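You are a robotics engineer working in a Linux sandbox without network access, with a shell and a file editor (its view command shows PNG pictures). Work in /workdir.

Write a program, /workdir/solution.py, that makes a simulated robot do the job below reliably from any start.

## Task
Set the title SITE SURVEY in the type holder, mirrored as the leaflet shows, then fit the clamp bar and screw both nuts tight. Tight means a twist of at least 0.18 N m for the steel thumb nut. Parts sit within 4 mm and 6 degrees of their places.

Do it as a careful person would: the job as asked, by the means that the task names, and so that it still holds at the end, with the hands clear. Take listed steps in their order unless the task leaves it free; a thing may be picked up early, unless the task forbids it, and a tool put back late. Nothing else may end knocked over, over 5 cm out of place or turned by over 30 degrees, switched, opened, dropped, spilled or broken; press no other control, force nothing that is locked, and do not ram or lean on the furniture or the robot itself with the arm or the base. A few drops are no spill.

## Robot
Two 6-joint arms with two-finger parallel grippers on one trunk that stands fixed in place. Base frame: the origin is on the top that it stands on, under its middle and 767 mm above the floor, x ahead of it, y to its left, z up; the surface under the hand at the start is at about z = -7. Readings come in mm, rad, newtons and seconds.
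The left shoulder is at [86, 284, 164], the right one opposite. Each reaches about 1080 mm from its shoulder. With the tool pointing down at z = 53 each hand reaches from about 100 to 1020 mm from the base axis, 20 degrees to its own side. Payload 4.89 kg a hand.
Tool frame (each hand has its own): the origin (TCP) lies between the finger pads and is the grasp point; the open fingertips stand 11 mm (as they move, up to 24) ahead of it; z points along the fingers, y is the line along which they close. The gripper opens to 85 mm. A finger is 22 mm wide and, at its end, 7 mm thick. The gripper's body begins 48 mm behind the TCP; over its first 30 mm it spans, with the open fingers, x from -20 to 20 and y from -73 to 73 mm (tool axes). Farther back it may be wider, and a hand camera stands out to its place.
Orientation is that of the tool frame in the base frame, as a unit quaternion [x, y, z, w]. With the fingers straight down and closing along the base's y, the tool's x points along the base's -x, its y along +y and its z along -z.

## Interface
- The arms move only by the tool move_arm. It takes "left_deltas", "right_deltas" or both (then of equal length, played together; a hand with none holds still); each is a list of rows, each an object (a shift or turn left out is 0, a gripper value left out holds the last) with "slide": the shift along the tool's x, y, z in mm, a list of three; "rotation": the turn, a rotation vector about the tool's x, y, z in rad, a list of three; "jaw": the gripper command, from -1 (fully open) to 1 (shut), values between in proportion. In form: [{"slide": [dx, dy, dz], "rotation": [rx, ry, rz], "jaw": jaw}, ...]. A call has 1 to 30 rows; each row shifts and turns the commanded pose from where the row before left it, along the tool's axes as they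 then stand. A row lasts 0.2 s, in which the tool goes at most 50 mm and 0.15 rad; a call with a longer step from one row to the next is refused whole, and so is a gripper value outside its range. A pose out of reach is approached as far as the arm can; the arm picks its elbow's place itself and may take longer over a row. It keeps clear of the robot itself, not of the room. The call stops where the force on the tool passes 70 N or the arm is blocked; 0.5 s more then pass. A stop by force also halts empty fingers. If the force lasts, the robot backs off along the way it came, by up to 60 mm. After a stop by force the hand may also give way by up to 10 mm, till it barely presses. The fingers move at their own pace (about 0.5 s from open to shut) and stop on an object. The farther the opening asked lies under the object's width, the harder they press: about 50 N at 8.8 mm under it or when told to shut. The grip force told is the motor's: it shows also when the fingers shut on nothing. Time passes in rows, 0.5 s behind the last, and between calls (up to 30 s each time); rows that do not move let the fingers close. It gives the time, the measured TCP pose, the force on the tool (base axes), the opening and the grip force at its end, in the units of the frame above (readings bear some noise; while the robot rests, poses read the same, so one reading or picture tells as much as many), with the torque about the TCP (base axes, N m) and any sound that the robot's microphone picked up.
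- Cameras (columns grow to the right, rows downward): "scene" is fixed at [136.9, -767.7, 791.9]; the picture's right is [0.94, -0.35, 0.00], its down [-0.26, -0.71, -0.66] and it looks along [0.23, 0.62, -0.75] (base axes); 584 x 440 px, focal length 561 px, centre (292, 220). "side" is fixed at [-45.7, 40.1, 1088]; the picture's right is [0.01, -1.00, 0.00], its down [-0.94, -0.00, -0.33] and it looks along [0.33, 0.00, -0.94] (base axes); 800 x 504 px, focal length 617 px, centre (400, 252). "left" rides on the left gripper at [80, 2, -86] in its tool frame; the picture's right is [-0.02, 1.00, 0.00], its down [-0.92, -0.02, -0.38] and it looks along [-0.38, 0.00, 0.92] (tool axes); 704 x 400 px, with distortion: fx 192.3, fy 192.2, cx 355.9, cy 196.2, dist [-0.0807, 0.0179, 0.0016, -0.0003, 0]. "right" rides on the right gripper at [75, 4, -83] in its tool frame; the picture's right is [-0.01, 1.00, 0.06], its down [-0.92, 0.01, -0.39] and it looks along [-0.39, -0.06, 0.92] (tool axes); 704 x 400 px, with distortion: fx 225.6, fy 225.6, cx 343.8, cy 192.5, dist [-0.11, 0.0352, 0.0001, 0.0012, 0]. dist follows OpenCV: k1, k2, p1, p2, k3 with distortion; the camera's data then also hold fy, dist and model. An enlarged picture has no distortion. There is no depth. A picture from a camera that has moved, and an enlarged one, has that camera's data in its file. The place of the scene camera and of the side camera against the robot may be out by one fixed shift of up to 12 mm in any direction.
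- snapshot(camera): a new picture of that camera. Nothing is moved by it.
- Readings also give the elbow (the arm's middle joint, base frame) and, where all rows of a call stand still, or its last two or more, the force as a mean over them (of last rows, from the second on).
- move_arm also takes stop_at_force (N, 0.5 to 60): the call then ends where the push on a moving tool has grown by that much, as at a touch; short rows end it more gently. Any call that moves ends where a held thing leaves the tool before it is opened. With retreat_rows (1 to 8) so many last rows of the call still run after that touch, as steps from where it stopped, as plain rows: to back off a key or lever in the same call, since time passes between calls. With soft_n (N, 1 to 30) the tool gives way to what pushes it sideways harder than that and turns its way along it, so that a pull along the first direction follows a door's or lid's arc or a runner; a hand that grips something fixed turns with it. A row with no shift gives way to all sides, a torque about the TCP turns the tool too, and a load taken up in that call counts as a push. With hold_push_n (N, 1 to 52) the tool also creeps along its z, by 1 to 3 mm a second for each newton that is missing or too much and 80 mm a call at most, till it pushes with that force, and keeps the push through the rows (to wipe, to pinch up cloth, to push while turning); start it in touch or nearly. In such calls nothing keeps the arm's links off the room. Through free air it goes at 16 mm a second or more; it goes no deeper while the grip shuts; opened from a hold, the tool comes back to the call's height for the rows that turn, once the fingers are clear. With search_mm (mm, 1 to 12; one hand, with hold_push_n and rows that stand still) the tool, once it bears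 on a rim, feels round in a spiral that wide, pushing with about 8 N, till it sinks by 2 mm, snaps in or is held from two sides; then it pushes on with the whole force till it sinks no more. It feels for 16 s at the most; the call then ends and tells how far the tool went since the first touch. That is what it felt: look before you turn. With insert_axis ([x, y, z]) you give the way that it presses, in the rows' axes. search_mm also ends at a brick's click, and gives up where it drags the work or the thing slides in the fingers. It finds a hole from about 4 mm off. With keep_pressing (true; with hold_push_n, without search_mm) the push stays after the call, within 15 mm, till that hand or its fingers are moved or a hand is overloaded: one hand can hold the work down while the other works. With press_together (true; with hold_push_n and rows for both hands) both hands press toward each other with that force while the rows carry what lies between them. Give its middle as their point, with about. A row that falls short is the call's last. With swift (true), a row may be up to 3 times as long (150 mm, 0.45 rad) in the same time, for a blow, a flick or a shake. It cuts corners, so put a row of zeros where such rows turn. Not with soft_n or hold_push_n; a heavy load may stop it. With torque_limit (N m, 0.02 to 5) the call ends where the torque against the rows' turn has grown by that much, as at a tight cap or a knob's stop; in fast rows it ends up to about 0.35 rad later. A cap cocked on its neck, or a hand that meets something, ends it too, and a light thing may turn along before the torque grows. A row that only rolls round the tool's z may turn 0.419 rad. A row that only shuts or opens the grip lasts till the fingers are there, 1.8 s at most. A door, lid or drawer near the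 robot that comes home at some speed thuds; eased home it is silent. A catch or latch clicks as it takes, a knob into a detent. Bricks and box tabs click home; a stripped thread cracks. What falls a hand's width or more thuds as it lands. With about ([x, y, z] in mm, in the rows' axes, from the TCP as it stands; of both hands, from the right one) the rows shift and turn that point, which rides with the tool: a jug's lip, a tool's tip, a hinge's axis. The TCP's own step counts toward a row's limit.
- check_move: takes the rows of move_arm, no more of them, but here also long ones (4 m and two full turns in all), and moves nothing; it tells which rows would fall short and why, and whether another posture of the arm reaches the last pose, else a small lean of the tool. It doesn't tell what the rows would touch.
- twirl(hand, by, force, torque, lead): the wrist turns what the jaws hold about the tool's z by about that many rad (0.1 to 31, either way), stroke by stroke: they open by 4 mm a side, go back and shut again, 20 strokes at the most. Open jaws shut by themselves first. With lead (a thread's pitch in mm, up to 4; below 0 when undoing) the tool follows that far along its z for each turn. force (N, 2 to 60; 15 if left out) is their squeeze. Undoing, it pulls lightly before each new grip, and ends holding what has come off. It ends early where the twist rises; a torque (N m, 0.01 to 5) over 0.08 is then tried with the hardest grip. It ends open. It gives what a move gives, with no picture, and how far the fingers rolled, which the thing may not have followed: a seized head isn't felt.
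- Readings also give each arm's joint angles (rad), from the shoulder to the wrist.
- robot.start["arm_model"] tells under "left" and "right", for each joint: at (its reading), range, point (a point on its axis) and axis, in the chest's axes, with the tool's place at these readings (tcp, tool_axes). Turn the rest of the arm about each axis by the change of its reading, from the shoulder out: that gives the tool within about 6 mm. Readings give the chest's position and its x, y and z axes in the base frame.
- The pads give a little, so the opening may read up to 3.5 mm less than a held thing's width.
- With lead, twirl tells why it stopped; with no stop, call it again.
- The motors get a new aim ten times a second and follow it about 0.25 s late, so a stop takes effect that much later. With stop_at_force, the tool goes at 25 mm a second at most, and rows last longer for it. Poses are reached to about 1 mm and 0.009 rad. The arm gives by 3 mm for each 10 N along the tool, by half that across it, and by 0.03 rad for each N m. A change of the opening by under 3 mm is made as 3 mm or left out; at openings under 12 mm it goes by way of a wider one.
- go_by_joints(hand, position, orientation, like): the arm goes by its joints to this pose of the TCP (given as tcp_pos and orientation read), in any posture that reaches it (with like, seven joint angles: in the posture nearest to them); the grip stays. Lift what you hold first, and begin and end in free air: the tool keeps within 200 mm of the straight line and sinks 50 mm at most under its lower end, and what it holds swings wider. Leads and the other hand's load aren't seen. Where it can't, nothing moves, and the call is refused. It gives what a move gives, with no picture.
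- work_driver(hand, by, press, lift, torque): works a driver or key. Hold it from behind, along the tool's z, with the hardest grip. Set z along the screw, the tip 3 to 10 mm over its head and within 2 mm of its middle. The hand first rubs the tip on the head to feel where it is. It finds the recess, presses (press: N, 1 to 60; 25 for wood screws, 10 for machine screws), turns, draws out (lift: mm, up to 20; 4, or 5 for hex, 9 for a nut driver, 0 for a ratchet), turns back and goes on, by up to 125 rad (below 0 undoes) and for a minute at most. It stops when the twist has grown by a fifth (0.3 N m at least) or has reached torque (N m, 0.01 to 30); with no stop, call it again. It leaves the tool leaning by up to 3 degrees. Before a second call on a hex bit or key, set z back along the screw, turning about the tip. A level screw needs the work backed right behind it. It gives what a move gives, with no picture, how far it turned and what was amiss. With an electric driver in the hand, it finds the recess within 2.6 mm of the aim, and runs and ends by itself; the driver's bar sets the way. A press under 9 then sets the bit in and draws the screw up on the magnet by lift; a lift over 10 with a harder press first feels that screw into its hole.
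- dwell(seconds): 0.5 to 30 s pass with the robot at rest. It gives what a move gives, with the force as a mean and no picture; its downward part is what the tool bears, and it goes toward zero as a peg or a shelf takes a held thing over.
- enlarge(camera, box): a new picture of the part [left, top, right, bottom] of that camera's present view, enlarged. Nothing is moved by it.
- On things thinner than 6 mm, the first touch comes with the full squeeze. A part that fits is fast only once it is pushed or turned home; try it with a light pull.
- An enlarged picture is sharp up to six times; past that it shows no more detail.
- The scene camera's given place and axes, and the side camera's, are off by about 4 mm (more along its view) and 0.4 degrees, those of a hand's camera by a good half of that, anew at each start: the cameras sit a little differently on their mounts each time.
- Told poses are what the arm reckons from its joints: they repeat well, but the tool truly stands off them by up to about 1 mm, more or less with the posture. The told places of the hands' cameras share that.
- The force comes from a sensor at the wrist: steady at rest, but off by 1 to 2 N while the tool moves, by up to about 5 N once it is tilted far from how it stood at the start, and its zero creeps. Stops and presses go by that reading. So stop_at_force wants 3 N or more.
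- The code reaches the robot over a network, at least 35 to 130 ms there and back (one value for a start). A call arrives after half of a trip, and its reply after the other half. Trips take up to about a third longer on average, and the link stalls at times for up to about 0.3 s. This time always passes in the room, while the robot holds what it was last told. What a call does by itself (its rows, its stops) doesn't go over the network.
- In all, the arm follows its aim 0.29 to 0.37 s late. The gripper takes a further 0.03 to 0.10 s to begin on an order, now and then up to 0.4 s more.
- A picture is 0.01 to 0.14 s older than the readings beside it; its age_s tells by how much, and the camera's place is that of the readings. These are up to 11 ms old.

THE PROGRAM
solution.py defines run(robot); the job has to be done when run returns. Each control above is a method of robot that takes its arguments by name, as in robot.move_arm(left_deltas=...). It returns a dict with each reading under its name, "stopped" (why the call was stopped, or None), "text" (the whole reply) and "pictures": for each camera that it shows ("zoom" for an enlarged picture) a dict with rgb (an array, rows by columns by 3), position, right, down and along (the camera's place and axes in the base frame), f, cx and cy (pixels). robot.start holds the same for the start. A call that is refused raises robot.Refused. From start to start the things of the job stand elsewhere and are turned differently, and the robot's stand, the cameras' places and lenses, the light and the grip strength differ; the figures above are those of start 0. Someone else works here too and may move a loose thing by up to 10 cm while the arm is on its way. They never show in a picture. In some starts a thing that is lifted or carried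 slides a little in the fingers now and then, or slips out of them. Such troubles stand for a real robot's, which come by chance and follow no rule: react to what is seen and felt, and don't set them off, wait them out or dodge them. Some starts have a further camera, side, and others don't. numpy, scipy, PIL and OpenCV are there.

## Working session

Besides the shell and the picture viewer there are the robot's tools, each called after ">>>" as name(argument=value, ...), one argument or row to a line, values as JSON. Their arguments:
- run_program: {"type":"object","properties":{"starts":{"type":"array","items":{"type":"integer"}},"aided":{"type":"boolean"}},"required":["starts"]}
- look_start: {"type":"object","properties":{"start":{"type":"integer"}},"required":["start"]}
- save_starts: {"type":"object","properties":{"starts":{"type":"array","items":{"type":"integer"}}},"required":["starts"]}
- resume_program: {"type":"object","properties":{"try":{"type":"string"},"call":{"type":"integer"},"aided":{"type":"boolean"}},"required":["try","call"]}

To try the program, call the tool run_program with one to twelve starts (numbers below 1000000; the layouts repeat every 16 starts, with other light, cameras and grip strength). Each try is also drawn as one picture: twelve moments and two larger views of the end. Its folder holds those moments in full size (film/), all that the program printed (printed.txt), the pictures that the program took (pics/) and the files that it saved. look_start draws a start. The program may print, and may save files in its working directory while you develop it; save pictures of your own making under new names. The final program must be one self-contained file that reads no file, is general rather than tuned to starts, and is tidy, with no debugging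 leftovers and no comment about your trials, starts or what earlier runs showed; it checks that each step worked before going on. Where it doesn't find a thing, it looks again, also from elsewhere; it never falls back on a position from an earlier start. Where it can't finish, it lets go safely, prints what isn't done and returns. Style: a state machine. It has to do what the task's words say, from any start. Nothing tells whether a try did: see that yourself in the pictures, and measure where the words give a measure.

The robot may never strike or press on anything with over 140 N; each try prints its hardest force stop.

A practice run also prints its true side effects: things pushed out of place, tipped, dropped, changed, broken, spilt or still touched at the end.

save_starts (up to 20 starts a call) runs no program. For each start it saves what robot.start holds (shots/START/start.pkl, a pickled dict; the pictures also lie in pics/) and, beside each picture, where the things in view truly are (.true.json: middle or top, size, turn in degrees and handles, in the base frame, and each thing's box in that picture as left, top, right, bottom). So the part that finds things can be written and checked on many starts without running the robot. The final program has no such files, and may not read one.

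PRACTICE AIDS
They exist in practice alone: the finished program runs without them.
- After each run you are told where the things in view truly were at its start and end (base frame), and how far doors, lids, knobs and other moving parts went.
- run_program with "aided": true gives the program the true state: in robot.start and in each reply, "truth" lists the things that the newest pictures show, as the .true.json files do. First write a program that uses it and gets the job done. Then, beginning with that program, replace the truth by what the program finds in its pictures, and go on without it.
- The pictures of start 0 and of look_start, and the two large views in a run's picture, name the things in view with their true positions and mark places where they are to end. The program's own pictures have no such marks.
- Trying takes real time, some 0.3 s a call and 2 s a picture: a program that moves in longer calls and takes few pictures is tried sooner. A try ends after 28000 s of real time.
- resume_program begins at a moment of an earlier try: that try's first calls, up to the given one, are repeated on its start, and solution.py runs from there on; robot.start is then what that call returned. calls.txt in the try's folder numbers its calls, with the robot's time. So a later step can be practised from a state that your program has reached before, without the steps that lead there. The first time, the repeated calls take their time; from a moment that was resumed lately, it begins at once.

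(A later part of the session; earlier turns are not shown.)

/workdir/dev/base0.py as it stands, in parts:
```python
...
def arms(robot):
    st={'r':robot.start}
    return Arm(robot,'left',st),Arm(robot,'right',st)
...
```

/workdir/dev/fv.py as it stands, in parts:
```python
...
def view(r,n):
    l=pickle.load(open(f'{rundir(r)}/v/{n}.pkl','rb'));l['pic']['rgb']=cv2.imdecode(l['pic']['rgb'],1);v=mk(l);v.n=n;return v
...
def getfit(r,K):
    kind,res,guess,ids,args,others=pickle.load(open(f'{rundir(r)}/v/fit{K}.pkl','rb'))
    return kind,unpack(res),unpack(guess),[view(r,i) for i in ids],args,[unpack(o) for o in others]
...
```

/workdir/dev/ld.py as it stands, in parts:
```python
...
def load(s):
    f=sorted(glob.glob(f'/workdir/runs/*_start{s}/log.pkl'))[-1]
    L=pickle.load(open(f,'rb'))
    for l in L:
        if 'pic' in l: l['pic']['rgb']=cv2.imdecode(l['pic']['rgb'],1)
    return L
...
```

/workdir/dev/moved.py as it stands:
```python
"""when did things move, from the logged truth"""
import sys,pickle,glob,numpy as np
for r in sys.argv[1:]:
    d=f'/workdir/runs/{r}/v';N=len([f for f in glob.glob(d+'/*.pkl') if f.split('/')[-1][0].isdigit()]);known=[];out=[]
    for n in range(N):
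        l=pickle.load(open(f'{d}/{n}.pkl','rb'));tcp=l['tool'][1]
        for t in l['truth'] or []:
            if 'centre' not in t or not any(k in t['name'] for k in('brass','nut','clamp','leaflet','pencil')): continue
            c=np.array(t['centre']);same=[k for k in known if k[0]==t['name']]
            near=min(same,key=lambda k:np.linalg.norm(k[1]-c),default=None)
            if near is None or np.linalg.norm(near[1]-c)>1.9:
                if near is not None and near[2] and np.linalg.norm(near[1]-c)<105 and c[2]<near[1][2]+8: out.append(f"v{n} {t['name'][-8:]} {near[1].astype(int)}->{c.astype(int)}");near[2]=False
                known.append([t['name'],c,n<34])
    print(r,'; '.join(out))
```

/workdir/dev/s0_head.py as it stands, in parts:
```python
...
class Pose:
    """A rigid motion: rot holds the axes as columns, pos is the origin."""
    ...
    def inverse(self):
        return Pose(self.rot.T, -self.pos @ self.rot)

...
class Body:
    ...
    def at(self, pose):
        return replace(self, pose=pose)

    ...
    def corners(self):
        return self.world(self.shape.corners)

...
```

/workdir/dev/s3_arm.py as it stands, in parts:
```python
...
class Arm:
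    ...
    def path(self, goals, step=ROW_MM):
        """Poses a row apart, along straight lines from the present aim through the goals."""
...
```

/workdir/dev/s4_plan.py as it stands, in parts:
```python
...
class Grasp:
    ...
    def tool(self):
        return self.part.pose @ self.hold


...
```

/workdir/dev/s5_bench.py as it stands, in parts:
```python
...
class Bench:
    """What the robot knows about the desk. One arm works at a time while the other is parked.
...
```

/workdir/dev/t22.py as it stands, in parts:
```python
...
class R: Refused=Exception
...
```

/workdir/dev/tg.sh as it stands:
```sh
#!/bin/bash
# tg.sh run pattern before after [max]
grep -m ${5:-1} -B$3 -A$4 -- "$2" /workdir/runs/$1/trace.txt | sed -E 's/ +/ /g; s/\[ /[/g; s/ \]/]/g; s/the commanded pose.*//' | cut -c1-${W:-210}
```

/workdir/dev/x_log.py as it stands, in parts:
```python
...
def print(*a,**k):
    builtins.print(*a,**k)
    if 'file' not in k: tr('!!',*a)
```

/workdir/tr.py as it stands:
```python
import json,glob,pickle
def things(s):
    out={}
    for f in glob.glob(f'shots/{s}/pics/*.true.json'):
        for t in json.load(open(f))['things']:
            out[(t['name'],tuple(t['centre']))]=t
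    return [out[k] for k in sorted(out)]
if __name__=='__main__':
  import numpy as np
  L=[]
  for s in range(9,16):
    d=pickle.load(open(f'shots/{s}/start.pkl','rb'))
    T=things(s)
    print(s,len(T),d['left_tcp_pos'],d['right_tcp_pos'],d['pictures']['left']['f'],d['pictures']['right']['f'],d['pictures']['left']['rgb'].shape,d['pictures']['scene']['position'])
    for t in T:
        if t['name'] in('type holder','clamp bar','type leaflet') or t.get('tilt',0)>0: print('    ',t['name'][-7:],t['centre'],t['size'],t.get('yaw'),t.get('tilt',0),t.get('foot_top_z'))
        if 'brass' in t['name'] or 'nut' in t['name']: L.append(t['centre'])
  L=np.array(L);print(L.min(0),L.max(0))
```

>>> run_program(
  starts=[9,13,26,12],
  aided=true,
)

```text
start 9: the program ran to its end; ended at 1581 s after 1219 calls; force stops 0; side effects: none; picture: runs/018_start9/film.png
truly, at the start (base frame, mm): type holder middle [333.0, 59.0, 12.0], turned 33.0 degrees; brass letter s middle [173.0, 268.0, 15.0], turned -150.0 degrees; brass letter i middle [354.0, -105.0, 10.0], turned -156.0 degrees; brass letter t middle [233.0, 410.0, 15.0], turned -168.0 degrees; brass letter e middle [290.0, 443.0, 10.0], turned 117.0 degrees; brass space middle [251.0, -277.0, 14.0], turned -120.0 degrees; brass letter s middle [219.0, 265.0, 15.0], turned 180.0 degrees; brass letter u middle [410.0, 367.0, 10.0], turned 102.0 degrees; brass letter r middle [265.0, -363.0, 16.0], turned 168.0 degrees; brass letter v middle [285.0, 240.0, 15.0], turned -5.0 degrees; brass letter e middle [202.0, -270.0, 10.0], turned -76.0 degrees; brass letter y middle [206.0, 353.0, 15.0], turned -180.0 degrees; clamp bar middle [380.0, -317.0, 21.0], turned 8.0 degrees; steel thumb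 nut middle [403.0, -243.0, 9.0], turned -52.0 degrees; steel thumb nut middle [193.0, -209.0, 3.0], turned -101.0 degrees; punch lever middle [289.0, 809.0, 109.0], turned to -0.0 degrees (shut 0.0, open 25.0)
truly, at the end (base frame, mm): 
truly, parts that move: punch lever turns from 0 (shut) to 25 (open) degrees: -0 at the start, -0 to -0 on the way, -0 at the end; old report foot prong turns from 0 (shut) to 90 (open) degrees: 90 at the start, 90 to 90 on the way, 90 at the end; old report foot prong root turns from 0 (shut) to 75 (open) degrees: -0 at the start, -0 to -0 on the way, -0 at the end
The letter U sits badly in the fingers and is taken anew.
SET_PIECE: the right arm stopped: stopped in row 9 (right hand): the held thing left the tool; the commanded pose is now the measured one.
PICK: the right arm stopped: stopped in row 6 (right hand): the force on the tool changed by as much as was asked; the commanded pose now lies on the row's line, as far along as the tool got.
PICK: the right arm stopped: stopped in row 6 (right hand): the force on the tool changed by as much as was asked; the commanded pose now lies on the row's line, as far along as the tool got.
START_NUT: there is no room to turn the hand.
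START_NUT: there is no room to turn the hand.
START_NUT: there is no room to turn the hand.
START_NUT: there is no room to turn the hand.
START_NUT: there is no room to turn the hand.
START_NUT: there is no room to turn the hand.
START_NUT: there is no room to turn the hand.
START_NUT: there is no room to turn the hand.
START_NUT: there is no room to turn the hand.
PICK: the right arm stopped: stopped in row 4 (right hand): the held thing left the tool; the commanded pose is now the measured one.
START_NUT: there is no room to turn the hand.
Not in place: thumb nut, thumb nut

start 13: the program ran to its end; ended at 1692 s after 997 calls; force stops 0; side effects: none; picture: runs/018_start13/film.png
truly, at the start (base frame, mm): type holder middle [383.0, 25.0, 11.0], turned -119.0 degrees; brass letter s middle [195.0, 277.0, 8.0], turned -75.0 degrees; brass letter i middle [527.0, -369.0, 8.0], turned 45.0 degrees; brass letter t middle [211.0, 416.0, 8.0], turned 5.0 degrees; brass letter e middle [491.0, 218.0, 4.0], turned 49.0 degrees; brass space middle [272.0, -293.0, 12.0], turned -96.0 degrees; brass letter s middle [411.0, 446.0, 8.0], turned -107.0 degrees; brass letter u middle [483.0, 328.0, 8.0], turned 30.0 degrees; brass letter r middle [256.0, 161.0, 14.0], turned -98.0 degrees; brass letter v middle [422.0, -183.0, 14.0], turned -18.0 degrees; brass letter e middle [325.0, -299.0, 14.0], turned -67.0 degrees; brass letter y middle [195.0, 142.0, 8.0], turned 171.0 degrees; clamp bar middle [381.0, -387.0, 12.0], turned -86.0 degrees; steel thumb nut middle [405.0, -167.0, 8.0], turned 50.0 degrees; steel thumb nut middle [246.0, -195.0, 8.0], turned -55.0 degrees; pencil middle [633.0, 426.0, 76.0], turned 32.0 degrees
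truly, at the end (base frame, mm): type holder middle [381.0, 12.0, 11.0], turned -120.0 degrees; brass letter s middle [382.0, -1.0, 19.0], turned -120.0 degrees; brass letter i middle [356.0, -46.0, 19.0], turned 60.0 degrees; brass letter t middle [362.0, -35.0, 19.0], turned -120.0 degrees; brass letter e middle [370.0, -22.0, 19.0], turned -120.0 degrees; brass space middle [376.0, -12.0, 17.0], turned 60.0 degrees; brass letter s middle [350.0, -56.0, 19.0], turned -120.0 degrees; brass letter u middle [390.0, 11.0, 19.0], turned -120.0 degrees; brass letter r middle [398.0, 26.0, 19.0], turned -120.0 degrees; brass letter v middle [406.0, 40.0, 19.0], turned -120.0 degrees; brass letter e middle [414.0, 54.0, 19.0], turned -120.0 degrees; brass letter y middle [422.0, 69.0, 19.0], turned -120.0 degrees; clamp bar middle [368.0, 20.0, 20.0], turned 60.0 degrees; steel thumb nut middle [424.0, 116.0, 24.0], turned 88.0 degrees; steel thumb nut middle [312.0, -77.0, 24.0], turned -101.0 degrees; brass letter n middle [403.0, 380.0, 14.0], turned -80.0 degrees
truly, parts that move: old report foot prong turns from 0 (shut) to 90 (open) degrees: 90 at the start, 90 to 90 on the way, 90 at the end
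PICK: the left arm stopped: stopped in row 4 (left hand): the held thing left the tool; the commanded pose is now the measured one.
SET_PIECE: the left arm stopped: stopped in row 4 (left hand): the held thing left the tool; the commanded pose is now the measured one.
The thumb nut sits badly in the fingers and is taken anew.
The title is set and clamped.

start 26: the program ran to its end; ended at 1394 s after 788 calls; force stops 0; side effects: none; picture: runs/018_start26/film.png
truly, at the start (base frame, mm): type holder middle [451.0, 45.0, 11.0], turned -61.0 degrees; brass letter s middle [320.0, 372.0, 15.0], turned 24.0 degrees; brass letter i middle [197.0, -224.0, 8.0], turned -109.0 degrees; brass letter t middle [542.0, 280.0, 4.0], turned 171.0 degrees; brass letter e middle [370.0, 324.0, 15.0], turned -172.0 degrees; brass space middle [214.0, -109.0, 7.0], turned -126.0 degrees; brass letter s middle [289.0, 236.0, 15.0], turned -112.0 degrees; brass letter u middle [341.0, -283.0, 14.0], turned -176.0 degrees; brass letter r middle [519.0, -161.0, 7.0], turned -91.0 degrees; brass letter v middle [504.0, 353.0, 15.0], turned 166.0 degrees; brass letter e middle [450.0, 371.0, 15.0], turned -5.0 degrees; brass letter y middle [230.0, 238.0, 8.0], turned -168.0 degrees; clamp bar middle [467.0, -327.0, 17.0], turned 19.0 degrees; steel thumb nut middle [448.0, -267.0, 8.0], turned -56.0 degrees; steel thumb nut middle [332.0, -189.0, 8.0], turned -155.0 degrees; type leaflet middle [680.0, -32.0, 134.0], turned -98.0 degrees
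truly, at the end (base frame, mm): type holder middle [449.0, 45.0, 11.0], turned -62.0 degrees; brass letter s middle [491.0, -16.0, 19.0], turned -62.0 degrees; brass letter i middle [486.0, -6.0, 19.0], turned -62.0 degrees; brass letter t middle [480.0, 4.0, 19.0], turned -62.0 degrees; brass letter e middle [432.0, 94.0, 19.0], turned -62.0 degrees; brass space middle [468.0, 28.0, 18.0], turned -62.0 degrees; brass letter s middle [462.0, 38.0, 19.0], turned -62.0 degrees; brass letter u middle [455.0, 51.0, 19.0], turned -62.0 degrees; brass letter r middle [447.0, 65.0, 19.0], turned -62.0 degrees; brass letter v middle [439.0, 80.0, 19.0], turned -62.0 degrees; brass letter e middle [473.0, 17.0, 19.0], turned -62.0 degrees; brass letter y middle [424.0, 108.0, 19.0], turned -62.0 degrees; clamp bar middle [437.0, 38.0, 20.0], turned -62.0 degrees; steel thumb nut middle [384.0, 135.0, 24.0], turned 79.0 degrees; steel thumb nut middle [489.0, -59.0, 24.0], turned -138.0 degrees; cover letter middle [297.0, -569.0, -2.0], its own corners [[181.0, -701.0, -2.0], [397.0, -714.0, -2.0], [413.0, -436.0, -2.0], [198.0, -423.0, -3.0]], 100% lying open
The title is set and clamped.

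start 12: the program ran to its end; ended at 2091 s after 1379 calls; force stops 0; side effects: th board b was pushed out of place; picture: runs/018_start12/film.png
truly, at the start (base frame, mm): type holder middle [351.0, 3.0, 12.0], turned 161.0 degrees; brass letter s middle [464.0, 110.0, 15.0], turned 21.0 degrees; brass letter i middle [317.0, -438.0, 9.0], turned 151.0 degrees; brass letter t middle [278.0, 271.0, 15.0], turned -167.0 degrees; brass letter e middle [201.0, 117.0, 9.0], turned -81.0 degrees; brass space middle [410.0, -440.0, 8.0], turned -156.0 degrees; brass letter s middle [389.0, 145.0, 15.0], turned 44.0 degrees; brass letter u middle [363.0, -335.0, 15.0], turned -67.0 degrees; brass letter r middle [460.0, 202.0, 15.0], turned -58.0 degrees; brass letter v middle [232.0, 283.0, 9.0], turned 9.0 degrees; brass letter e middle [242.0, -198.0, 9.0], turned 105.0 degrees; brass letter y middle [352.0, 154.0, 15.0], turned -49.0 degrees; clamp bar middle [214.0, -387.0, 11.0], turned -106.0 degrees; steel thumb nut middle [382.0, -291.0, 9.0], turned 12.0 degrees; steel thumb nut middle [466.0, -176.0, 4.0], turned -73.0 degrees; type leaflet middle [655.0, -128.0, 140.0], turned -83.0 degrees
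truly, at the end (base frame, mm): type holder middle [347.0, 4.0, 12.0], turned 161.0 degrees; brass letter s middle [334.0, 1.0, 20.0], turned 160.0 degrees; brass letter i middle [289.0, 17.0, 20.0], turned 160.0 degrees; brass letter t middle [300.0, 13.0, 20.0], turned 160.0 degrees; brass letter e middle [313.0, 8.0, 20.0], turned 160.0 degrees; brass space middle [324.0, 5.0, 18.0], turned 160.0 degrees; brass letter s middle [278.0, 20.0, 20.0], turned 160.0 degrees; brass letter u middle [348.0, -4.0, 20.0], turned 160.0 degrees; brass letter r middle [362.0, -9.0, 20.0], turned 160.0 degrees; brass letter v middle [377.0, -15.0, 20.0], turned 160.0 degrees; brass letter e middle [391.0, -20.0, 20.0], turned 160.0 degrees; brass letter y middle [406.0, -25.0, 20.0], turned 160.0 degrees; clamp bar middle [352.0, 17.0, 21.0], turned 161.0 degrees; steel thumb nut middle [451.0, -18.0, 24.0], turned 43.0 degrees; steel thumb nut middle [252.0, 52.0, 24.0], turned 43.0 degrees; punch lever middle [361.0, 670.0, 110.0], turned to -0.0 degrees (shut 0.0, open 25.0)
truly, parts that move: punch lever turns from 0 (shut) to 25 (open) degrees: -0 at the start, -0 to -0 on the way, -0 at the end; old report foot prong turns from 0 (shut) to 90 (open) degrees: 91.4 at the start, 91.4 to 91.4 on the way, 91.4 at the end; old report foot prong root turns from 0 (shut) to 75 (open) degrees: -0 at the start, -0 to -0 on the way, -0 at the end
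PICK: the left arm stopped: stopped in row 3 (left hand): the held thing left the tool; the commanded pose is now the measured one.
The space sits badly in the fingers and is taken anew.
PICK: the right arm stopped: stopped in row 4 (right hand): the held thing left the tool; the commanded pose is now the measured one.
SET_PIECE: the right arm stopped: stopped in row 13 (right hand): the held thing left the tool; the commanded pose is now the measured one.
The letter V sits badly in the fingers and is taken anew.
PICK: the clamp bar is not where it was.
PICK: the thumb nut is not where it was.
PICK: the thumb nut is not where it was.
The title is set and clamped.
```

```bash
cd /workdir/dev; python3 moved.py 018_start12 018_start9 018_start13 018_start26 | cut -c1-200 | head -30; W=200 ./tg.sh 018_start12 "clamp bar is not where" 6 50
```

```text
018_start12 v0 letter s [464 110  15]->[389 145  15]; v53 letter e [ 242 -198    9]->[ 156 -209    9]; v118 letter e [201 117   9]->[180 118   5]; v256 humb nut [ 466 -176    4]->[ 464 -152    9]
018_start9 v0 letter s [173 268  15]->[219 265  15]
018_start13 
018_start26 v0 letter e [370 324  15]->[450 371  15]
1282.3 CHOOSE 11 call 986 cpu 207
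1282.3 PICK 11 call 986 cpu 207
1282.3 grasp 'bar' at [243.7 -146.8 10.2] yaw 164.6 up [-0.03 0.01 1.] sc 0.942 score 0.60 right rest None lean 2 roll 41 play 14 room 25.00 rough 0.00
1302.3 mv r 11 [242.9 -143.7 79.4] err [-0.03 -0.71 0.56 0.04 -0.18 -0.04] F [0.1 0.2 -0.6]
1302.3 locate #176 [294, 295] 'bar' at [243.9 -146.1 10.2] yaw 164.2 up [-0.03 0.01 1.] sc 0.942 score 0.50 [-0.02 -0.83 -0. -0.13 -0. -0.42]
1302.3 track #177 [294, 295] 'bar' 0.50 [-0. -0.81 -0. -0.01 -0. -0.42]
1302.3 !! PICK: the clamp bar is not where it was.
1302.3 at right [243. -144. 79.] lean 2 roll 41 gap 26.90 F [0.1 0.2 -0.6]
1302.3 RECOVER 11 call 990 cpu 207
1303.8 grip 30.90 30.90
1303.8 RECHECK 11 call 991 cpu 207
1305.6 mv r 2 [323.9 -169.5 78.] err [0.61 -0.41 0. -0.17 -0.15 0.12] F [0.1 -0.6 -0.5]
1308.8 mv r 11 [323.9 -169. 77.6] err [-0.34 -0.11 0.4 0.11 -0.01 0.27] F [-0.9 0.1 -0.1]
1310.5 mv r 4 [164.1 -125.3 72.7] err [-0.4 -0.37 -0.22 0.2 -0.26 -0.17] F [0.3 0.1 -0.4]
1313.6 mv r 11 [163.7 -125.4 72.3] err [0.57 -0.04 0.18 0.16 -0.02 0.04] F [0. 0.2 0.]
1313.6 locate #178 [296, 297, 298, 299] 'bar' at [233.7 -145.2 7.9] yaw 164.5 up [-0.02 -0.25 0.97] sc 0.942 score 0.45 [10.26 -1.37 -1.68 -15.42 -0.66 -0.19]
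1333.0 mv r 7 [427.1 -23.4 76.5] err [-0.02 0.11 0.42 -0.47 0.11 -0.1] F [0. 0.2 -0.4]
1336.1 mv r 11 [427. -23.3 76.5] err [-0.25 -0.07 0.42 -0.03 -0.11 -0.21] F [0.2 -0.1 -0.1]
1337.8 mv r 4 [270.9 31.9 76.7] err [0.19 0.5 0.22 0.04 0.11 0.15] F [0.1 -0.3 -0.4]
1340.9 mv r 11 [271.6 32.3 76.6] err [-0.26 -0.46 0.32 0.05 -0.1 -0.03] F [0.6 0.1 -0.3]
1340.9 locate #179 [300, 301, 302, 303] 'holder' at [349.6 4.4 11.9] yaw 160.3 up [0. 0. 1.] sc 0.942 score 0.76 [-0.46 -0.06 0. 0. 0. 0.03]
1340.9 CHOOSE 11 call 1015 cpu 226
1340.9 SURVEY 11 call 1015 cpu 226
1345.0 mv r 12 [380.6 -444.4 227.8] err [0.1 1.3 0.58 0.22 -0.07 0.27] F [-0.4 -0.2 0.]
1346.5 mv r 3 [381.4 -354.7 228.1] err [0.45 0.5 0.35 -0.03 0.18 0.32] F [0. -0.7 -0.5]
1348.1 mv r 3 [381.4 -264.1 228.1] err [-0.13 0.5 0.22 0.2 0.34 -0.31] F [0.2 0.1 -0.4]
1349.4 mv r 2 [381.3 -173. 228.9] err [-1.04 0.6 -0.79 -0.21 0.1 -0.35] F [0.5 0.5 -0.2]
1350.8 mv r 2 [381.8 -84.6 228.4] err [0.42 0.1 0.03 -0.1 -0.06 0.15] F [0.1 -0.2 -0.6]
1352.5 mv r 3 [382.4 5.7 228.9] err [0.23 -0.5 -0.52 -0.01 -0.15 0.08] F [0.2 -0.5 -0.5]
1354.1 mv r 3 [382.4 96.1 228.3] err [-0.29 -0.5 -0.01 0.07 -0.07 0.09] F [-0.2 0.1 -0.6]
1358.6 mv r 18 [329.4 -450.4 300.2] err [0.6 -0.4 -0.2 -0.34 -0. 0.11] F [0.2 0.4 -0.5]
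1361.9 mv l 12 [377.3 449.9 231.6] err [-0.2 -0.5 0.66 0.07 0.09 0.09] F [-0.3 0.4 1.]
1363.3 mv l 2 [377.5 359.9 232.1] err [-0.09 -0.3 0.17 0. 0.18 0.] F [0.2 1.2 0.4]
1364.6 mv l 2 [377.9 269.7 232.1] err [-0.29 0.1 0.13 0.16 0.18 0.02] F [-0.2 1. 0.7]
1366.0 mv l 2 [377.9 179.9 232.5] err [-0.01 0.1 -0.22 0.16 0.18 0.02] F [0.2 0.4 0.9]
1367.3 mv l 2 [378.2 89.7 233.] err [-0.1 0.4 -0.75 -0.15 0.01 -0.1] F [-0.3 0.5 0.7]
1368.7 mv l 2 [378.5 -0.1 233.] err [0.09 0.7 -0.71 -0.23 -0.07 -0.11] F [-0.1 0.9 0.6]
1370.0 mv l 2 [377.8 -89.7 233.4] err [0.57 -0. -1.02 0.17 0.01 -0.06] F [0. 1. 0.9]
1370.0 leads bar [(222, -140, 9, 0.94, 0.75), (191, -131, 8, 0.94, 0.51)]
1378.8 mv l 17 [329.5 450.2 297.4] err [0.5 0.2 2.6 0.34 -0.34 0.23] F [0.4 0.6 1.]
1381.6 mv r 10 [141.6 -117.9 73.4] err [0.34 -1.04 0.68 0.23 -0.02 -0.01] F [-0.5 0.4 0.]
1384.7 mv r 11 [141.9 -117.2 73.5] err [0.3 0.17 0.58 -0.07 0.09 -0.06] F [0. 0.1 -0.2]
1386.5 mv r 4 [302.1 -163. 74.3] err [0.3 -0.62 -0.22 -0.08 -0.08 0.] F [-0.2 -0.2 -0.5]
1389.6 mv r 11 [301.8 -163.1 73.9] err [-0.33 -0.43 0.18 -0.23 -0.1 -0.01] F [0. 0.2 0.1]
1389.6 locate #180 [332, 333, 334, 335] 'bar' at [220.7 -140.2 11.5] yaw 164.1 up [-0.04 -0.02 1.] sc 0.942 score 0.87 [0.63 0.52 2.43 -0.93 2.06 0.1]
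1389.6 CHOOSE 11 call 1087 cpu 249
1389.6 PICK 11 call 1087 cpu 249
1389.6 grasp 'bar' at [220.7 -140.2 11.5] yaw 164.1 up [-0.04 -0.02 1.] sc 0.942 score 0.97 right rest None lean 2 roll 37 play 14 room 25.00 rough 0.00
1408.6 mv r 10 [219.3 -138.8 81.2] err [-0.06 -0.77 0.08 0.01 -0.1 0.04] F [0. -0.6 -0.3]
1408.6 locate #181 [336, 337] 'bar' at [220.6 -140.6 11.5] yaw 164.1 up [-0.03 -0.02 1.] sc 0.942 score 0.89 [-0.03 0.45 -0. -0.01 -0.11 -0.02]
1408.6 track #182 [336, 337] 'bar' 0.88 [-0.04 0.46 -0. 0. -0.01 -0.07]
1409.9 mv r 1 [219.4 -139.3 61.4] err [0.26 -0.24 -0.14 0.02 -0.1 -0.02] F [-0.4 -0.2 -0.3]
1411.8 mv r 6 [220.3 -138.9 35.7] err [0.05 -0.07 0.58 0.09 -0.19 -0.02] F [-0.4 -0.1 0.]
1413.1 grip 0.25 12.00
1414.5 mv r 3 [220.2 -138.5 80.4] err [-0.35 0.21 0.2 -0. 0. 0.07] F [-0.1 -0.2 -2.] off [72.58 193.6 35.35]
1414.5 FIT_BAR 11 call 1095 cpu 249
1416.2 mv r 5 [355.3 20. 86.5] err [-0.51 -0.05 0.54 0.07 0.17 -0.1] F [-0.2 -0.2 -1.1] off [-0.09 -0.41 41.46]
```

```bash
cd /workdir/dev; W=170 ./tg.sh 018_start12 "grasp 'bar' at \[21" 1 28 1; echo ....; W=170 ./tg.sh 018_start12 "grasp 'E' at \[20" 1 26 1
```

```text
....
 493.4 PICK 3 call 369 cpu 104
 493.4 grasp 'E' at [201. 116.8 9.7] yaw -80.6 up [0. -0. 1.] sc 0.942 score 0.97 left rest None lean 0 roll -40 play 14 room 25.00 rough 0.00
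 496.4 mv l 8 [200.1 122.7 80.8] err [0.17 0.08 -0.26 -0.24 -0.1 0.28] F [0.5 -0.1 0.3]
 496.4 track #65 [117] 'E' 0.96 [-0.79 -0.58 -0. 0. -0. -0.13] 0.22
 497.4 mv l 1 [199.4 123.1 60.3] err [-0.11 0.02 0.24 -0.34 0.14 -0.02] F [0.5 1.3 0.2]
 499.1 mv l 5 [199. 123.2 35.1] err [0.06 -0.35 0.44 -0.16 -0.01 -0.02] F [-0.1 1. 0.8]
 500.4 grip 7.78 19.50
 501.9 call 376 move_arm stopped in row 3 (left hand): the held thing left the tool; 
 501.9 !! PICK: the left arm stopped: stopped in row 3 (left hand): the held thing left the tool; 
 501.9 at left [199. 123. 80.] lean 0 roll -40 gap 6.70 F [-0.1 0.4 -0.5] off [144.68 -64.64 35.42]
 501.9 RECOVER 3 call 376 cpu 104
 503.2 grip 33.78 34.00
 503.2 RECHECK 3 call 377 cpu 104
 505.5 mv l 7 [200.2 117.3 73.8] err [-0.17 0.17 -0.02 -0.06 -0.15 0.04] F [0. 0.9 0.2]
 512.4 mv l 30 [200.2 117.4 73.8] err [0.14 0.03 -0.02 -0.13 -0.19 -0.2] F [-0.2 0.9 0.2]
 512.4 identify #66 [118, 119] 'R' at [182.5 118.3 1.5] yaw 177.6 up [-0. 0. -1.] sc 0.942 score 0.60 -0.09
 516.2 mv l 12 [191.1 118.4 70.3] err [0.07 0.54 -0.16 0.15 -0.21 -0.07] F [0.4 0.7 0.1]
 516.2 identify #67 [118, 119, 120] 'E' at [180.1 118.4 4.7] yaw 75.7 up [-1. 0. -0.] sc 0.942 score 0.95 0.09
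 519.8 mv l 8 [185.2 118.5 69.9] err [0.62 -0.09 0.03 0.06 -0.15 0.27] F [0.4 0.7 -0.3]
 519.8 identify #68 [118, 119, 120, 121] 'E' at [180.1 118.4 4.6] yaw 105.4 up [-1. -0. -0.] sc 0.942 score 0.96 0.10
 522.7 mv l 3 [271.1 31.1 77.1] err [-0.17 -0.4 -0.18 0. 0. -0.] F [-0.2 0.6 -0.2]
 525.8 mv l 11 [271.1 31.2 76.9] err [0.33 -0.1 0.02 0.04 -0.11 0.05] F [0. 1.1 0.]
 527.6 mv l 4 [427.6 -24.5 76.8] err [0.08 -0.3 0.12 -0.05 0.1 0.18] F [-0.2 0.3 0.3]
 530.7 mv l 11 [427.8 -24.5 76.9] err [-0.46 0.04 0.02 0.14 0.07 0.25] F [-0.3 0.8 -0.1]
 530.7 locate #69 [122, 123, 124, 125] 'holder' at [349.5 3.7 11.9] yaw 160.2 up [-0. 0. 1.] sc 0.942 score 0.69 [-0.12 -0.14 -0. 0. -0. -0.14]
 530.7 CHOOSE 3 call 401 cpu 109
 530.7 PICK 3 call 401 cpu 109
 530.7 grasp 'E' at [180.1 118.4 4.6] yaw 105.4 up [-1. -0. -0.] sc 0.942 score 0.96 left rest [0. 0. 1.] lean 37 roll 153 play 14 room 16.83 rough 0.72
```

View /workdir/runs/018_start12/film.png

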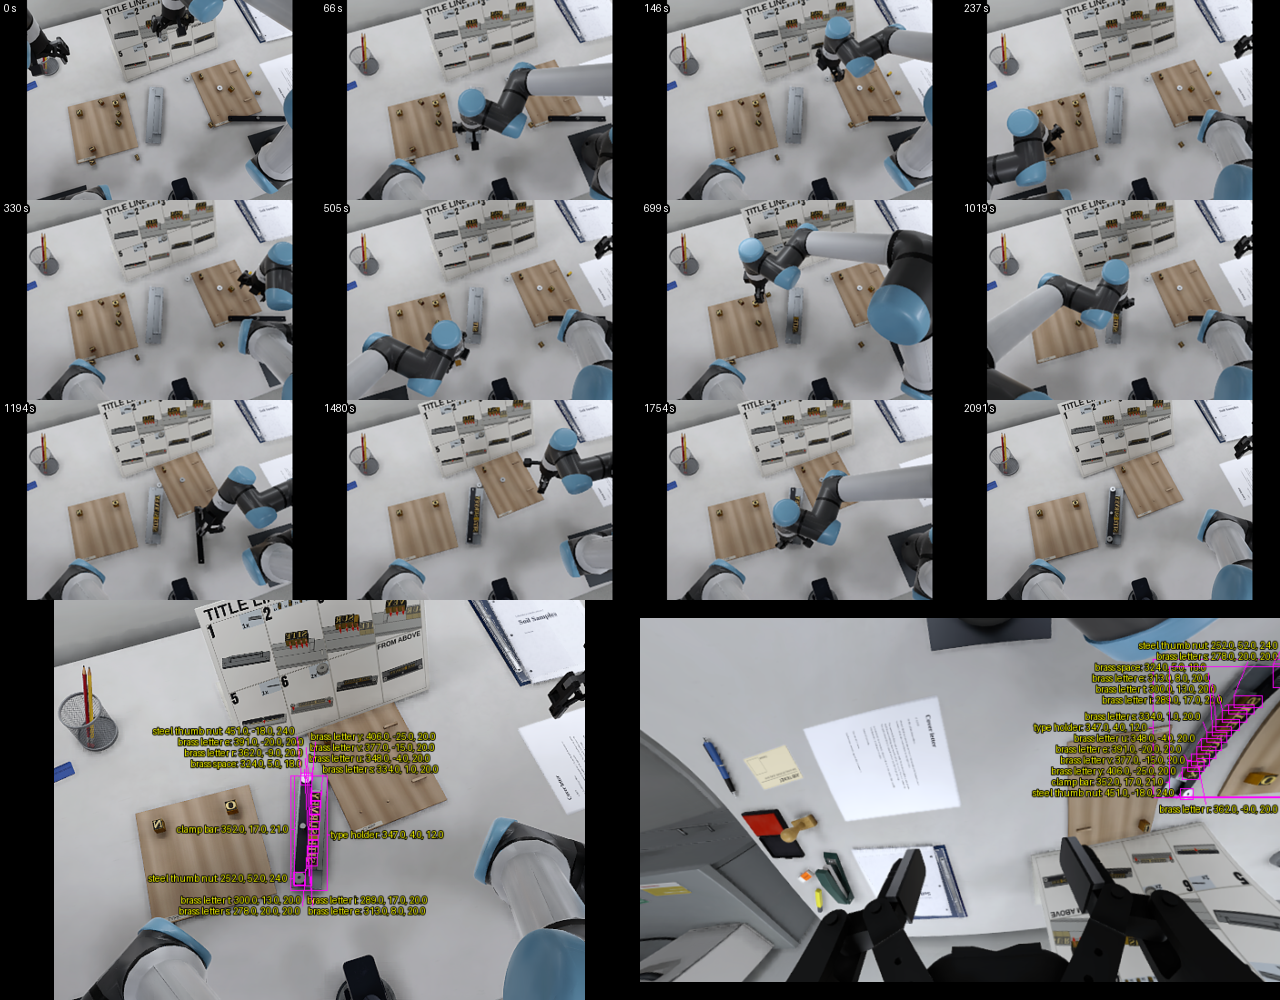

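```bash
cd /workdir/dev; awk '$1>1115 && $1<1262' ../runs/018_start12/trace.txt | tr -s ' ' | grep -v "^ *[0-9.]* mv l" | cut -c1-190 | head -50
```

```text
1117.4 mv r 9 [361. -8.4 90.4] top 90 err [-0.13 0.05 -0.1 0.01 -0.06 -0.15] F [-0.4 0. -1.1] off [40.16 -0.15 45.11]
1117.4 locate #158 [245] 'holder' at [349.4 4.4 14. ] yaw 160.3 up [0. 0. 1.] sc 0.942 score 0.80 [-0.15 -0.66 -0. 0. -0. 0.09]
1117.4 track #159 [245] 'holder' 0.80 [-0.15 -0.66 -0. 0. -0. 0.09]
1119.0 mv r 1 [402.5 -20.6 81. ] err [-0.11 -0.66 0.3 -0.06 0.19 0.06] F [-0.2 0.2 -0.9] off [-3.01 -1.93 35.68]
1119.0 refit #160 [246] 'E' 0.87 [ 0.23 -0.12 0.01 0.13 0.19 0. ]
1119.0 load firm True [-6.1 -0.1 26.1] tilt 0.57
1121.1 mv r 6 [402.2 -20.9 57.5] err [-0.15 -0.48 -0.53 -0.11 0.13 -0.06] F [-0.6 0.3 -0.8] off [-2.44 -1.7 12.22]
1123.3 mv r 7 [401.7 -22.5 47. ] err [-0.08 -0.41 -0.53 -0.13 0.02 -0.06] F [-0.6 0.7 -0.1] off [-2.44 -0.01 1.73]
1124.6 mv r 3 [399. -21.6 45.7] err [ 0.18 -0.04 0.16 -0.11 0.13 -0.06] F [1.5 0.3 0.6] off [0.34 0.04 0.42]
1124.6 touch False [ 0.18 -0.02 -0.17] [1.5 0.3 0.6]
1125.9 grip 28.78 28.30
1127.2 mv r 3 [397.9 -21.3 90.6] err [-0.23 -0.2 0. -0. -0. -0. ] F [ 0.5 0.5 -1. ]
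1127.2 VERIFY 9 call 863 cpu 152
1127.2 locate #161 [247] 'holder' at [349.1 4.7 14. ] yaw 160.2 up [0. 0. 1.] sc 0.942 score 0.83 [ 0.35 -0.21 -0. 0. -0. -0.08]
1127.2 track #162 [247] 'holder' 0.83 [ 0.36 -0.21 -0. 0. -0. -0.08]
1127.2 track #163 [248] 'E' 1.00 [-0.13 -0.04 0.03 -0.08 0.02 -0.12] 0.33
1127.2 CHOOSE 10 call 865 cpu 153
1127.2 PICK 10 call 865 cpu 153
1127.2 grasp 'Y' at [351.7 153.8 14.6] yaw -48.5 up [0. 0. 1.] sc 0.942 score 0.99 right rest None lean 0 roll -100 play 14 room 25.00 rough 0.00
1133.9 mv r 26 [349.1 156.6 85.6] err [ 0.37 -0.12 -0.15 -0.05 -0.1 0.13] F [-0.1 -0.3 -0.6]
1133.9 track #164 [249] 'Y' 1.00 [-0.08 0.32 0. -0. 0. -0.23] 0.32
1134.9 mv r 1 [349.2 156.8 66.3] err [ 0.38 -0.25 -0.85 -0.05 -0.1 -0.2 ] F [-0.1 -0.1 -0.4]
1136.8 mv r 6 [349.3 157.1 40.4] err [ 0.54 0.03 0.05 -0.05 -0.1 -0.2 ] F [-0.5 -0.1 0.2]
1138.2 grip 7.78 19.50
1139.5 mv r 3 [349.3 156.8 85.9] err [-0.15 -0.13 -0.5 0. -0. 0. ] F [-0.5 0.2 -1.2] off [ 113.1 -148.81 40.95]
1139.5 SET_PIECE 10 call 872 cpu 153
1145.5 mv r 26 [373.6 -12.5 90.3] top 90 err [-0.32 0.34 -0.27 0.12 -0.14 0.24] F [-0.1 0.5 -1. ] off [40.41 0.38 45.36]
1145.5 locate #165 [250] 'holder' at [348.8 4.8 14. ] yaw 160.3 up [0. 0. 1.] sc 0.942 score 0.79 [ 0.34 0.01 -0. 0. 0. 0.06]
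1145.5 track #166 [250] 'holder' 0.79 [ 0.27 0.02 -0. 0. 0. 0.07]
1146.8 mv r 1 [414.4 -25.5 81.7] err [-0.27 0.28 -0.75 0.12 -0.14 0.42] F [-0.4 0.3 -0.7] off [-2.64 -1.12 36.76]
1146.8 refit #167 [251] 'Y' 0.87 [ 0.24 -0.25 -0.04 -0.17 0.11 0.16]
1146.8 load firm True [-4.1 -0.2 25.9] tilt 0.31
1148.9 mv r 6 [412.5 -24.8 56.4] err [ 0.2 0.11 0.29 0.18 -0.01 -0.32] F [ 0. 0.2 -0.9] off [-0.39 -1.28 11.41]
1151.0 mv r 7 [411.9 -26.1 46.8] err [ 0.07 -0.06 -0.61 0.29 -0.03 -0.32] F [-0.8 0.4 -0.8] off [-0.25 0.07 1.82]
1151.9 mv r 1 [411.4 -25.9 45.7] err [ 0.33 0.21 -0.11 -0.14 0.16 0.15] F [ 2.3 0.4 -0.1] off [0.17 0.29 0.7 ]
1151.9 touch False [ 0.24 -0.31 0.11] [ 2.3 0.4 -0.1]
1153.2 grip 28.78 28.30
1154.8 mv r 4 [410.8 -24.9 90.8] err [ 0. -0.48 -0. -0. -0. 0. ] F [ 0.2 -0.3 -1.2]
1154.8 VERIFY 10 call 882 cpu 153
1154.8 locate #168 [252] 'holder' at [349.1 4.5 14. ] yaw 160.3 up [0. 0. 1.] sc 0.942 score 0.81 [-0.38 0.22 0. 0. -0. 0.01]
1154.8 track #169 [252] 'holder' 0.81 [-0.38 0.22 0. 0. -0. 0.01]
1154.8 track #170 [253] 'Y' 1.00 [-0. -0. 0.04 -0.07 0.02 -0.11] 0.37
1154.8 CHOOSE 11 call 884 cpu 154
1154.8 PICK 11 call 884 cpu 154
1154.8 grasp 'bar' at [ 214. -386.9 11.5] yaw 73.5 up [ 0.03 -0.06 1. ] sc 0.942 score 0.89 right rest [0. 0. 1.] lean 26 roll -153 play 14 room 18.85 rough 0.00
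1166.3 mv r 44 [ 241.1 -378.9 77.5] err [-0.42 -1.11 0.38 0.09 0.27 -0.02] F [-0.1 0.8 -0.6]
1166.3 track #171 [254, 255] 'bar' 0.97 [-0.09 0.49 0. -0.01 0.1 -0.06]
1167.4 mv r 1 [ 232.6 -381.8 60.2] err [-0.5 -0.13 -0.37 0.03 0.08 -0.21] F [-0.1 0.3 -1.2]
1169.3 mv r 6 [ 221.9 -384.4 37.1] err [-0.25 -0.24 0.22 -0.06 -0.18 0.28] F [ 0.1 1. -0.7]
1170.7 grip 0.25 12.00
```

```bash
cd /workdir/dev; awk '$1>1170 && $1<1282' ../runs/018_start12/trace.txt | tr -s ' ' | cut -c1-170 | grep -v "mv r [0-9]* \[[-0-9. ]*\] err .* F \[[-0-9. ]*\]$" | head -20; python3 fv.py 018_start12 171 s400; cat fv.py | tail -12
```

```text
1170.7 grip 0.25 12.00
1172.0 mv r 3 [ 222. -384.3 82.6] err [-0.16 -0.07 -0.59 0.11 0.01 -0.03] F [-0.6 0.6 -2.5] off [ -4.72 427.84 36.16]
1172.0 PUT_DOWN 11 call 893 cpu 155
1182.9 mv r 42 [ 225.7 -148.9 76.7] top 83 err [ 0.42 -0.25 0.59 -0.09 -0.12 -0.04] F [-0.8 0.1 -1.6] off [ 72.77 193.56 30.92]
1182.9 refit #172 [256, 257] 'bar' 0.27 [-0.91 1.31 1.17 -0.68 -0.17 -0.06]
1182.9 locate #173 [256, 257] 'bar' at [ 216.4 -130.5 54.3] yaw -1.7 up [ 0.08 -0.35 0.93] sc 0.942 score 0.40 [ -3.12 6.23 7.05 -20.61 -4.45 -2.6 ]
1194.3 mv r 6 [ 225.2 -149.1 48.3] err [ 0.06 0.29 0.11 -0.03 -0.02 -0.06] F [ 0. 0.3 -0.1] off [ 73.11 193.93 2.5 ]
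1197.5 call 900 move_arm stopped in row 13 (right hand): the force on the tool changed by as much as was asked; the commanded pose now lies on the row's line, as far alon
1197.5 touch True [-0.05 -0.14 13.37] [-0.6 0.4 0.1]
1198.9 grip 21.25 20.80
1200.2 RECHECK 11 call 902 cpu 165
1209.9 locate #174 [258, 259, 260, 261] 'bar' at [ 220.4 -145.1 14.7] yaw -3.9 up [-0.06 -0.67 0.74] sc 0.942 score 0.26 [ -0.45 -11.02 6.07 -41.92 4.61 -2.55]
1209.9 CHOOSE 11 call 914 cpu 184
1209.9 SURVEY 11 call 914 cpu 184
1249.0 mv l 12 [347.5 420. 232. ] err [-0.02 -0.3 0.29 0.22 -0.07 0.27] F [-0.7 0.9 0.5]
1250.5 mv l 3 [347.2 330.2 232.1] err [ 0.2 -0.6 0.24 0.14 0.02 0.18] F [-0.2 0.8 0.3]
1252.3 mv l 3 [347.9 239.5 232.6] err [-0.38 0.1 -0.4 -0.01 -0.15 0.08] F [0. 1.1 0.7]
1253.6 mv l 2 [347.7 149.6 231.8] err [-0.45 -0.1 0.4 -0.26 0.26 0.14] F [0.5 1.2 0.6]
1255.0 mv l 2 [348.2 60.3 232.9] err [ 0.46 0.4 -0.53 -0.32 0.18 -0.03] F [0. 0.4 0.4]
1256.5 mv l 3 [348.2 -30. 233.2] err [ 0.23 0.4 -0.88 -0.06 -0.07 -0.25] F [0.5 0.8 0.5]
if __name__=='__main__':
    r=sys.argv[1];ims=[];cols=3;size=420;raw=False
    for a in sys.argv[2:]:
        if a[0]=='c': cols=int(a[1:]);continue
        if a[0]=='s': size=int(a[1:]);continue
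        if a=='raw': raw=True;continue
        if a[0]=='v': v=view(r,int(a[1:]));ims.append(draw(v,[],k=size/v.rgb.shape[0]));continue
        kind,res,guess,V,args,others=getfit(r,int(a))
        for v in V:
            if raw: ims.append(crop(v,[res],others,size,dots=False))
            im=crop(v,[res],others,size);cv2.putText(im,f'#{a} v{v.n} {res.name} {res.score:.2f}',(4,16),0,.5,(0,0,255),1);ims.append(im)
    tile(ims,min(cols,len(ims)))
```

View /workdir/pics/a.png

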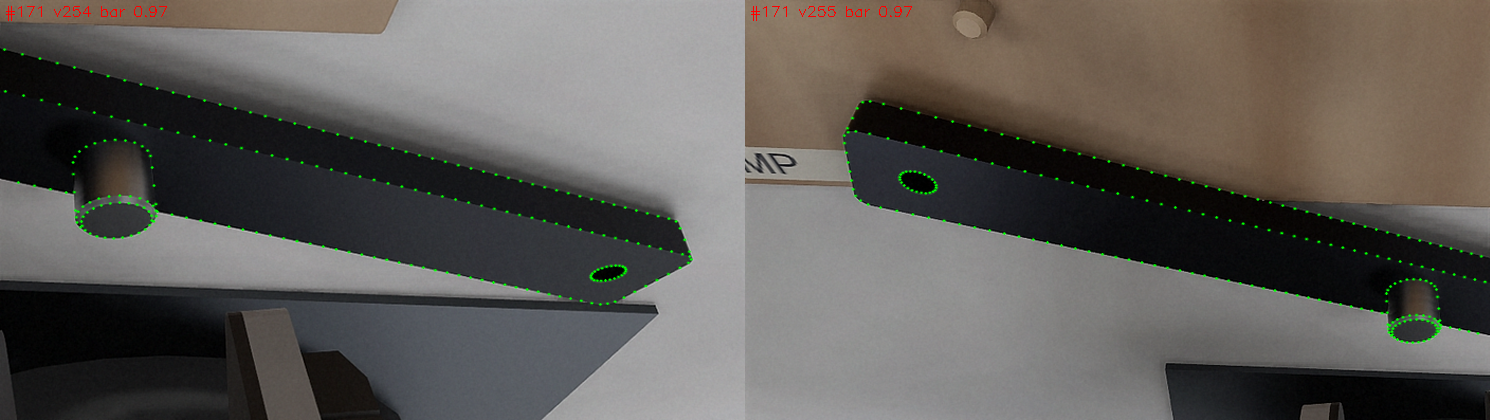

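```bash
cd /workdir/dev; python3 fv.py 018_start12 172 s380
```

```text
(no output)
```

View /workdir/pics/a.png

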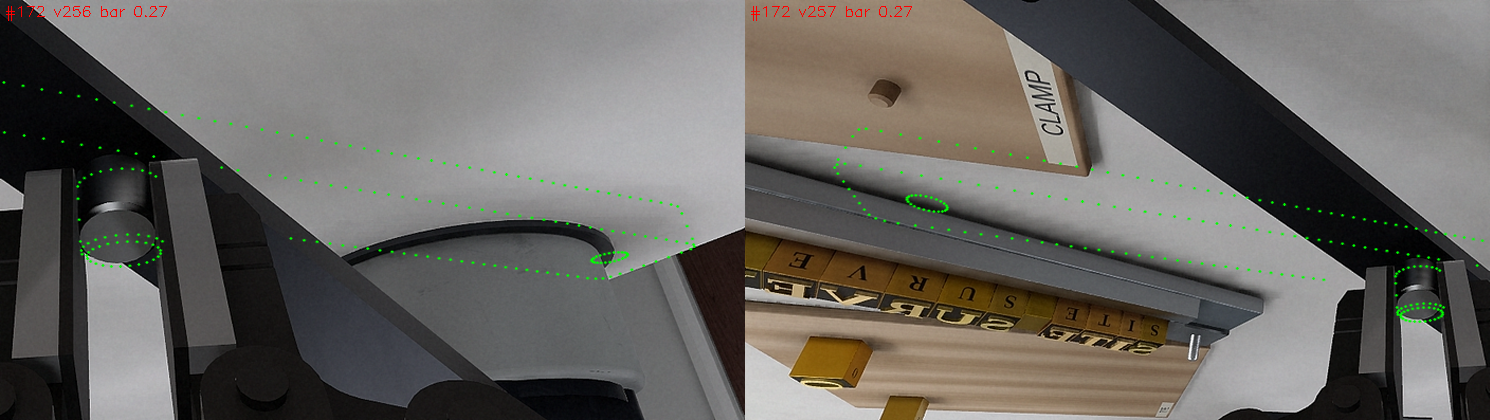

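```bash
cd /workdir/dev; cat > /tmp/t.py <<'EOF'
import sys;sys.path.insert(0,'/workdir/dev')
from t22 import *
r=R();r.start=pickle.load(open('shots/12/start.pkl','rb'));b=Bench(r);a=b.arms[1]
k,res,g,V,_,_=getfit('018_start12',172);load=g.at(V[0].tool.inverse()@g.pose)
a.aim=Pose(view('018_start12',254).tool.rot,(222,-384.3,82.6))
print([round(load.at(p@load.pose).corners[:,2].min()) for p in a.path([V[0].tool])])
EOF
python3 /tmp/t.py; W=190 ./tg.sh 018_start9 "!! PICK: the right arm stopped: stopped in row 6" 6 1 2
```

```text
[43, 36, 28, 20, 12, 5, -2, -8, -13, -17, -21, -23, -24, -24, -23, -20, -17, -13, -8, -2, 5, 12, 19, 26, 33, 40, 36, 30, 25, 21, 18, 16, 16, 17, 20, 23, 29, 35, 43]
 971.0 PICK 12 call 782 cpu 127
 971.0 grasp 'nut' at [193.2 -208.9 4.3] yaw -0.0 up [0. -0. 1.] sc 1.021 score 0.95 right rest [0. 0. 1.] lean 4 roll -120 play 14 room 25.00 rough 0.02
 976.7 mv r 7 [191.9 -203.1 69.7] err [1.22 -1.26 0.32 0.08 0.19 0.05] F [-0.3 1.4 -0.6]
 976.7 track #151 [220] 'nut' 0.97 [-0.04 0.14 -0. 0. -0. -0.02]
 977.8 mv r 1 [192.6 -206.5 51.1] err [-1.01 -0.51 -0.87 0.24 -0.13 0.03] F [-0.5 1.8 -0.9]
 979.9 call 787 move_arm stopped in row 6 (right hand): the force on the tool changed by as much as was asked; 
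 979.9 !! PICK: the right arm stopped: stopped in row 6 (right hand): the force on the tool changed by as much as was asked; 
 979.9 at right [194. -207. 27.] lean 4 roll -120 gap 38.10 F [0. 1.7 0.]
--
1006.6 PICK 12 call 808 cpu 131
1006.6 grasp 'nut' at [193. -208.7 4.4] yaw -0.0 up [-0. 0. 1.] sc 1.021 score 0.97 right rest [0. 0. 1.] lean 32 roll 18 play 14 room 25.00 rough 0.02
1017.5 mv r 10 [210.7 -179. 62.4] err [0.07 -0.42 0.54 0.13 -0.17 0.] F [-0.6 0.4 -1.8]
1017.5 track #154 [227] 'nut' 0.97 [0.19 0.34 0. -0. 0. -0.03]
1018.5 mv r 1 [206.4 -187.9 46.3] err [0.23 -1.14 -0.37 0.05 0.04 -0.11] F [-0.3 0.2 -2.1]
1020.5 call 813 move_arm stopped in row 6 (right hand): the force on the tool changed by as much as was asked; 
1020.5 !! PICK: the right arm stopped: stopped in row 6 (right hand): the force on the tool changed by as much as was asked; 
1020.5 at right [200. -197. 28.] lean 32 roll 18 gap 38.40 F [-0.5 -0.5 -0.5]
```

```bash
cd /workdir/dev; grep -m3 -E "locate.*'nut'" ../runs/018_start9/trace.txt | cut -c1-120; python3 fv.py 018_start9 v220 v221 v222 v227 s300 c2; W=150 ./tg.sh 018_start9 "grasp 'nut' at .19" 0 6 3 | tail -7
```

```text
 131.6    locate #7 [40, 41] 'nut' at [ 402.4 -243.2   10.4] yaw 0.0 up [0. 0. 1.] sc 1.021 score 0.98 [-0.11 -1.22  0.4
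 137.4    locate #8 [42, 43] 'nut' at [ 193.2 -208.9    4.3] yaw -0.0 up [ 0.02 -0.    1.  ] sc 1.021 score 0.97 [ 1.29 
 993.3    locate #152 [221, 222] 'nut' at [ 193.  -208.7    4.4] yaw -0.0 up [-0.02  0.01  1.  ] sc 1.021 score 0.98 [-0
```

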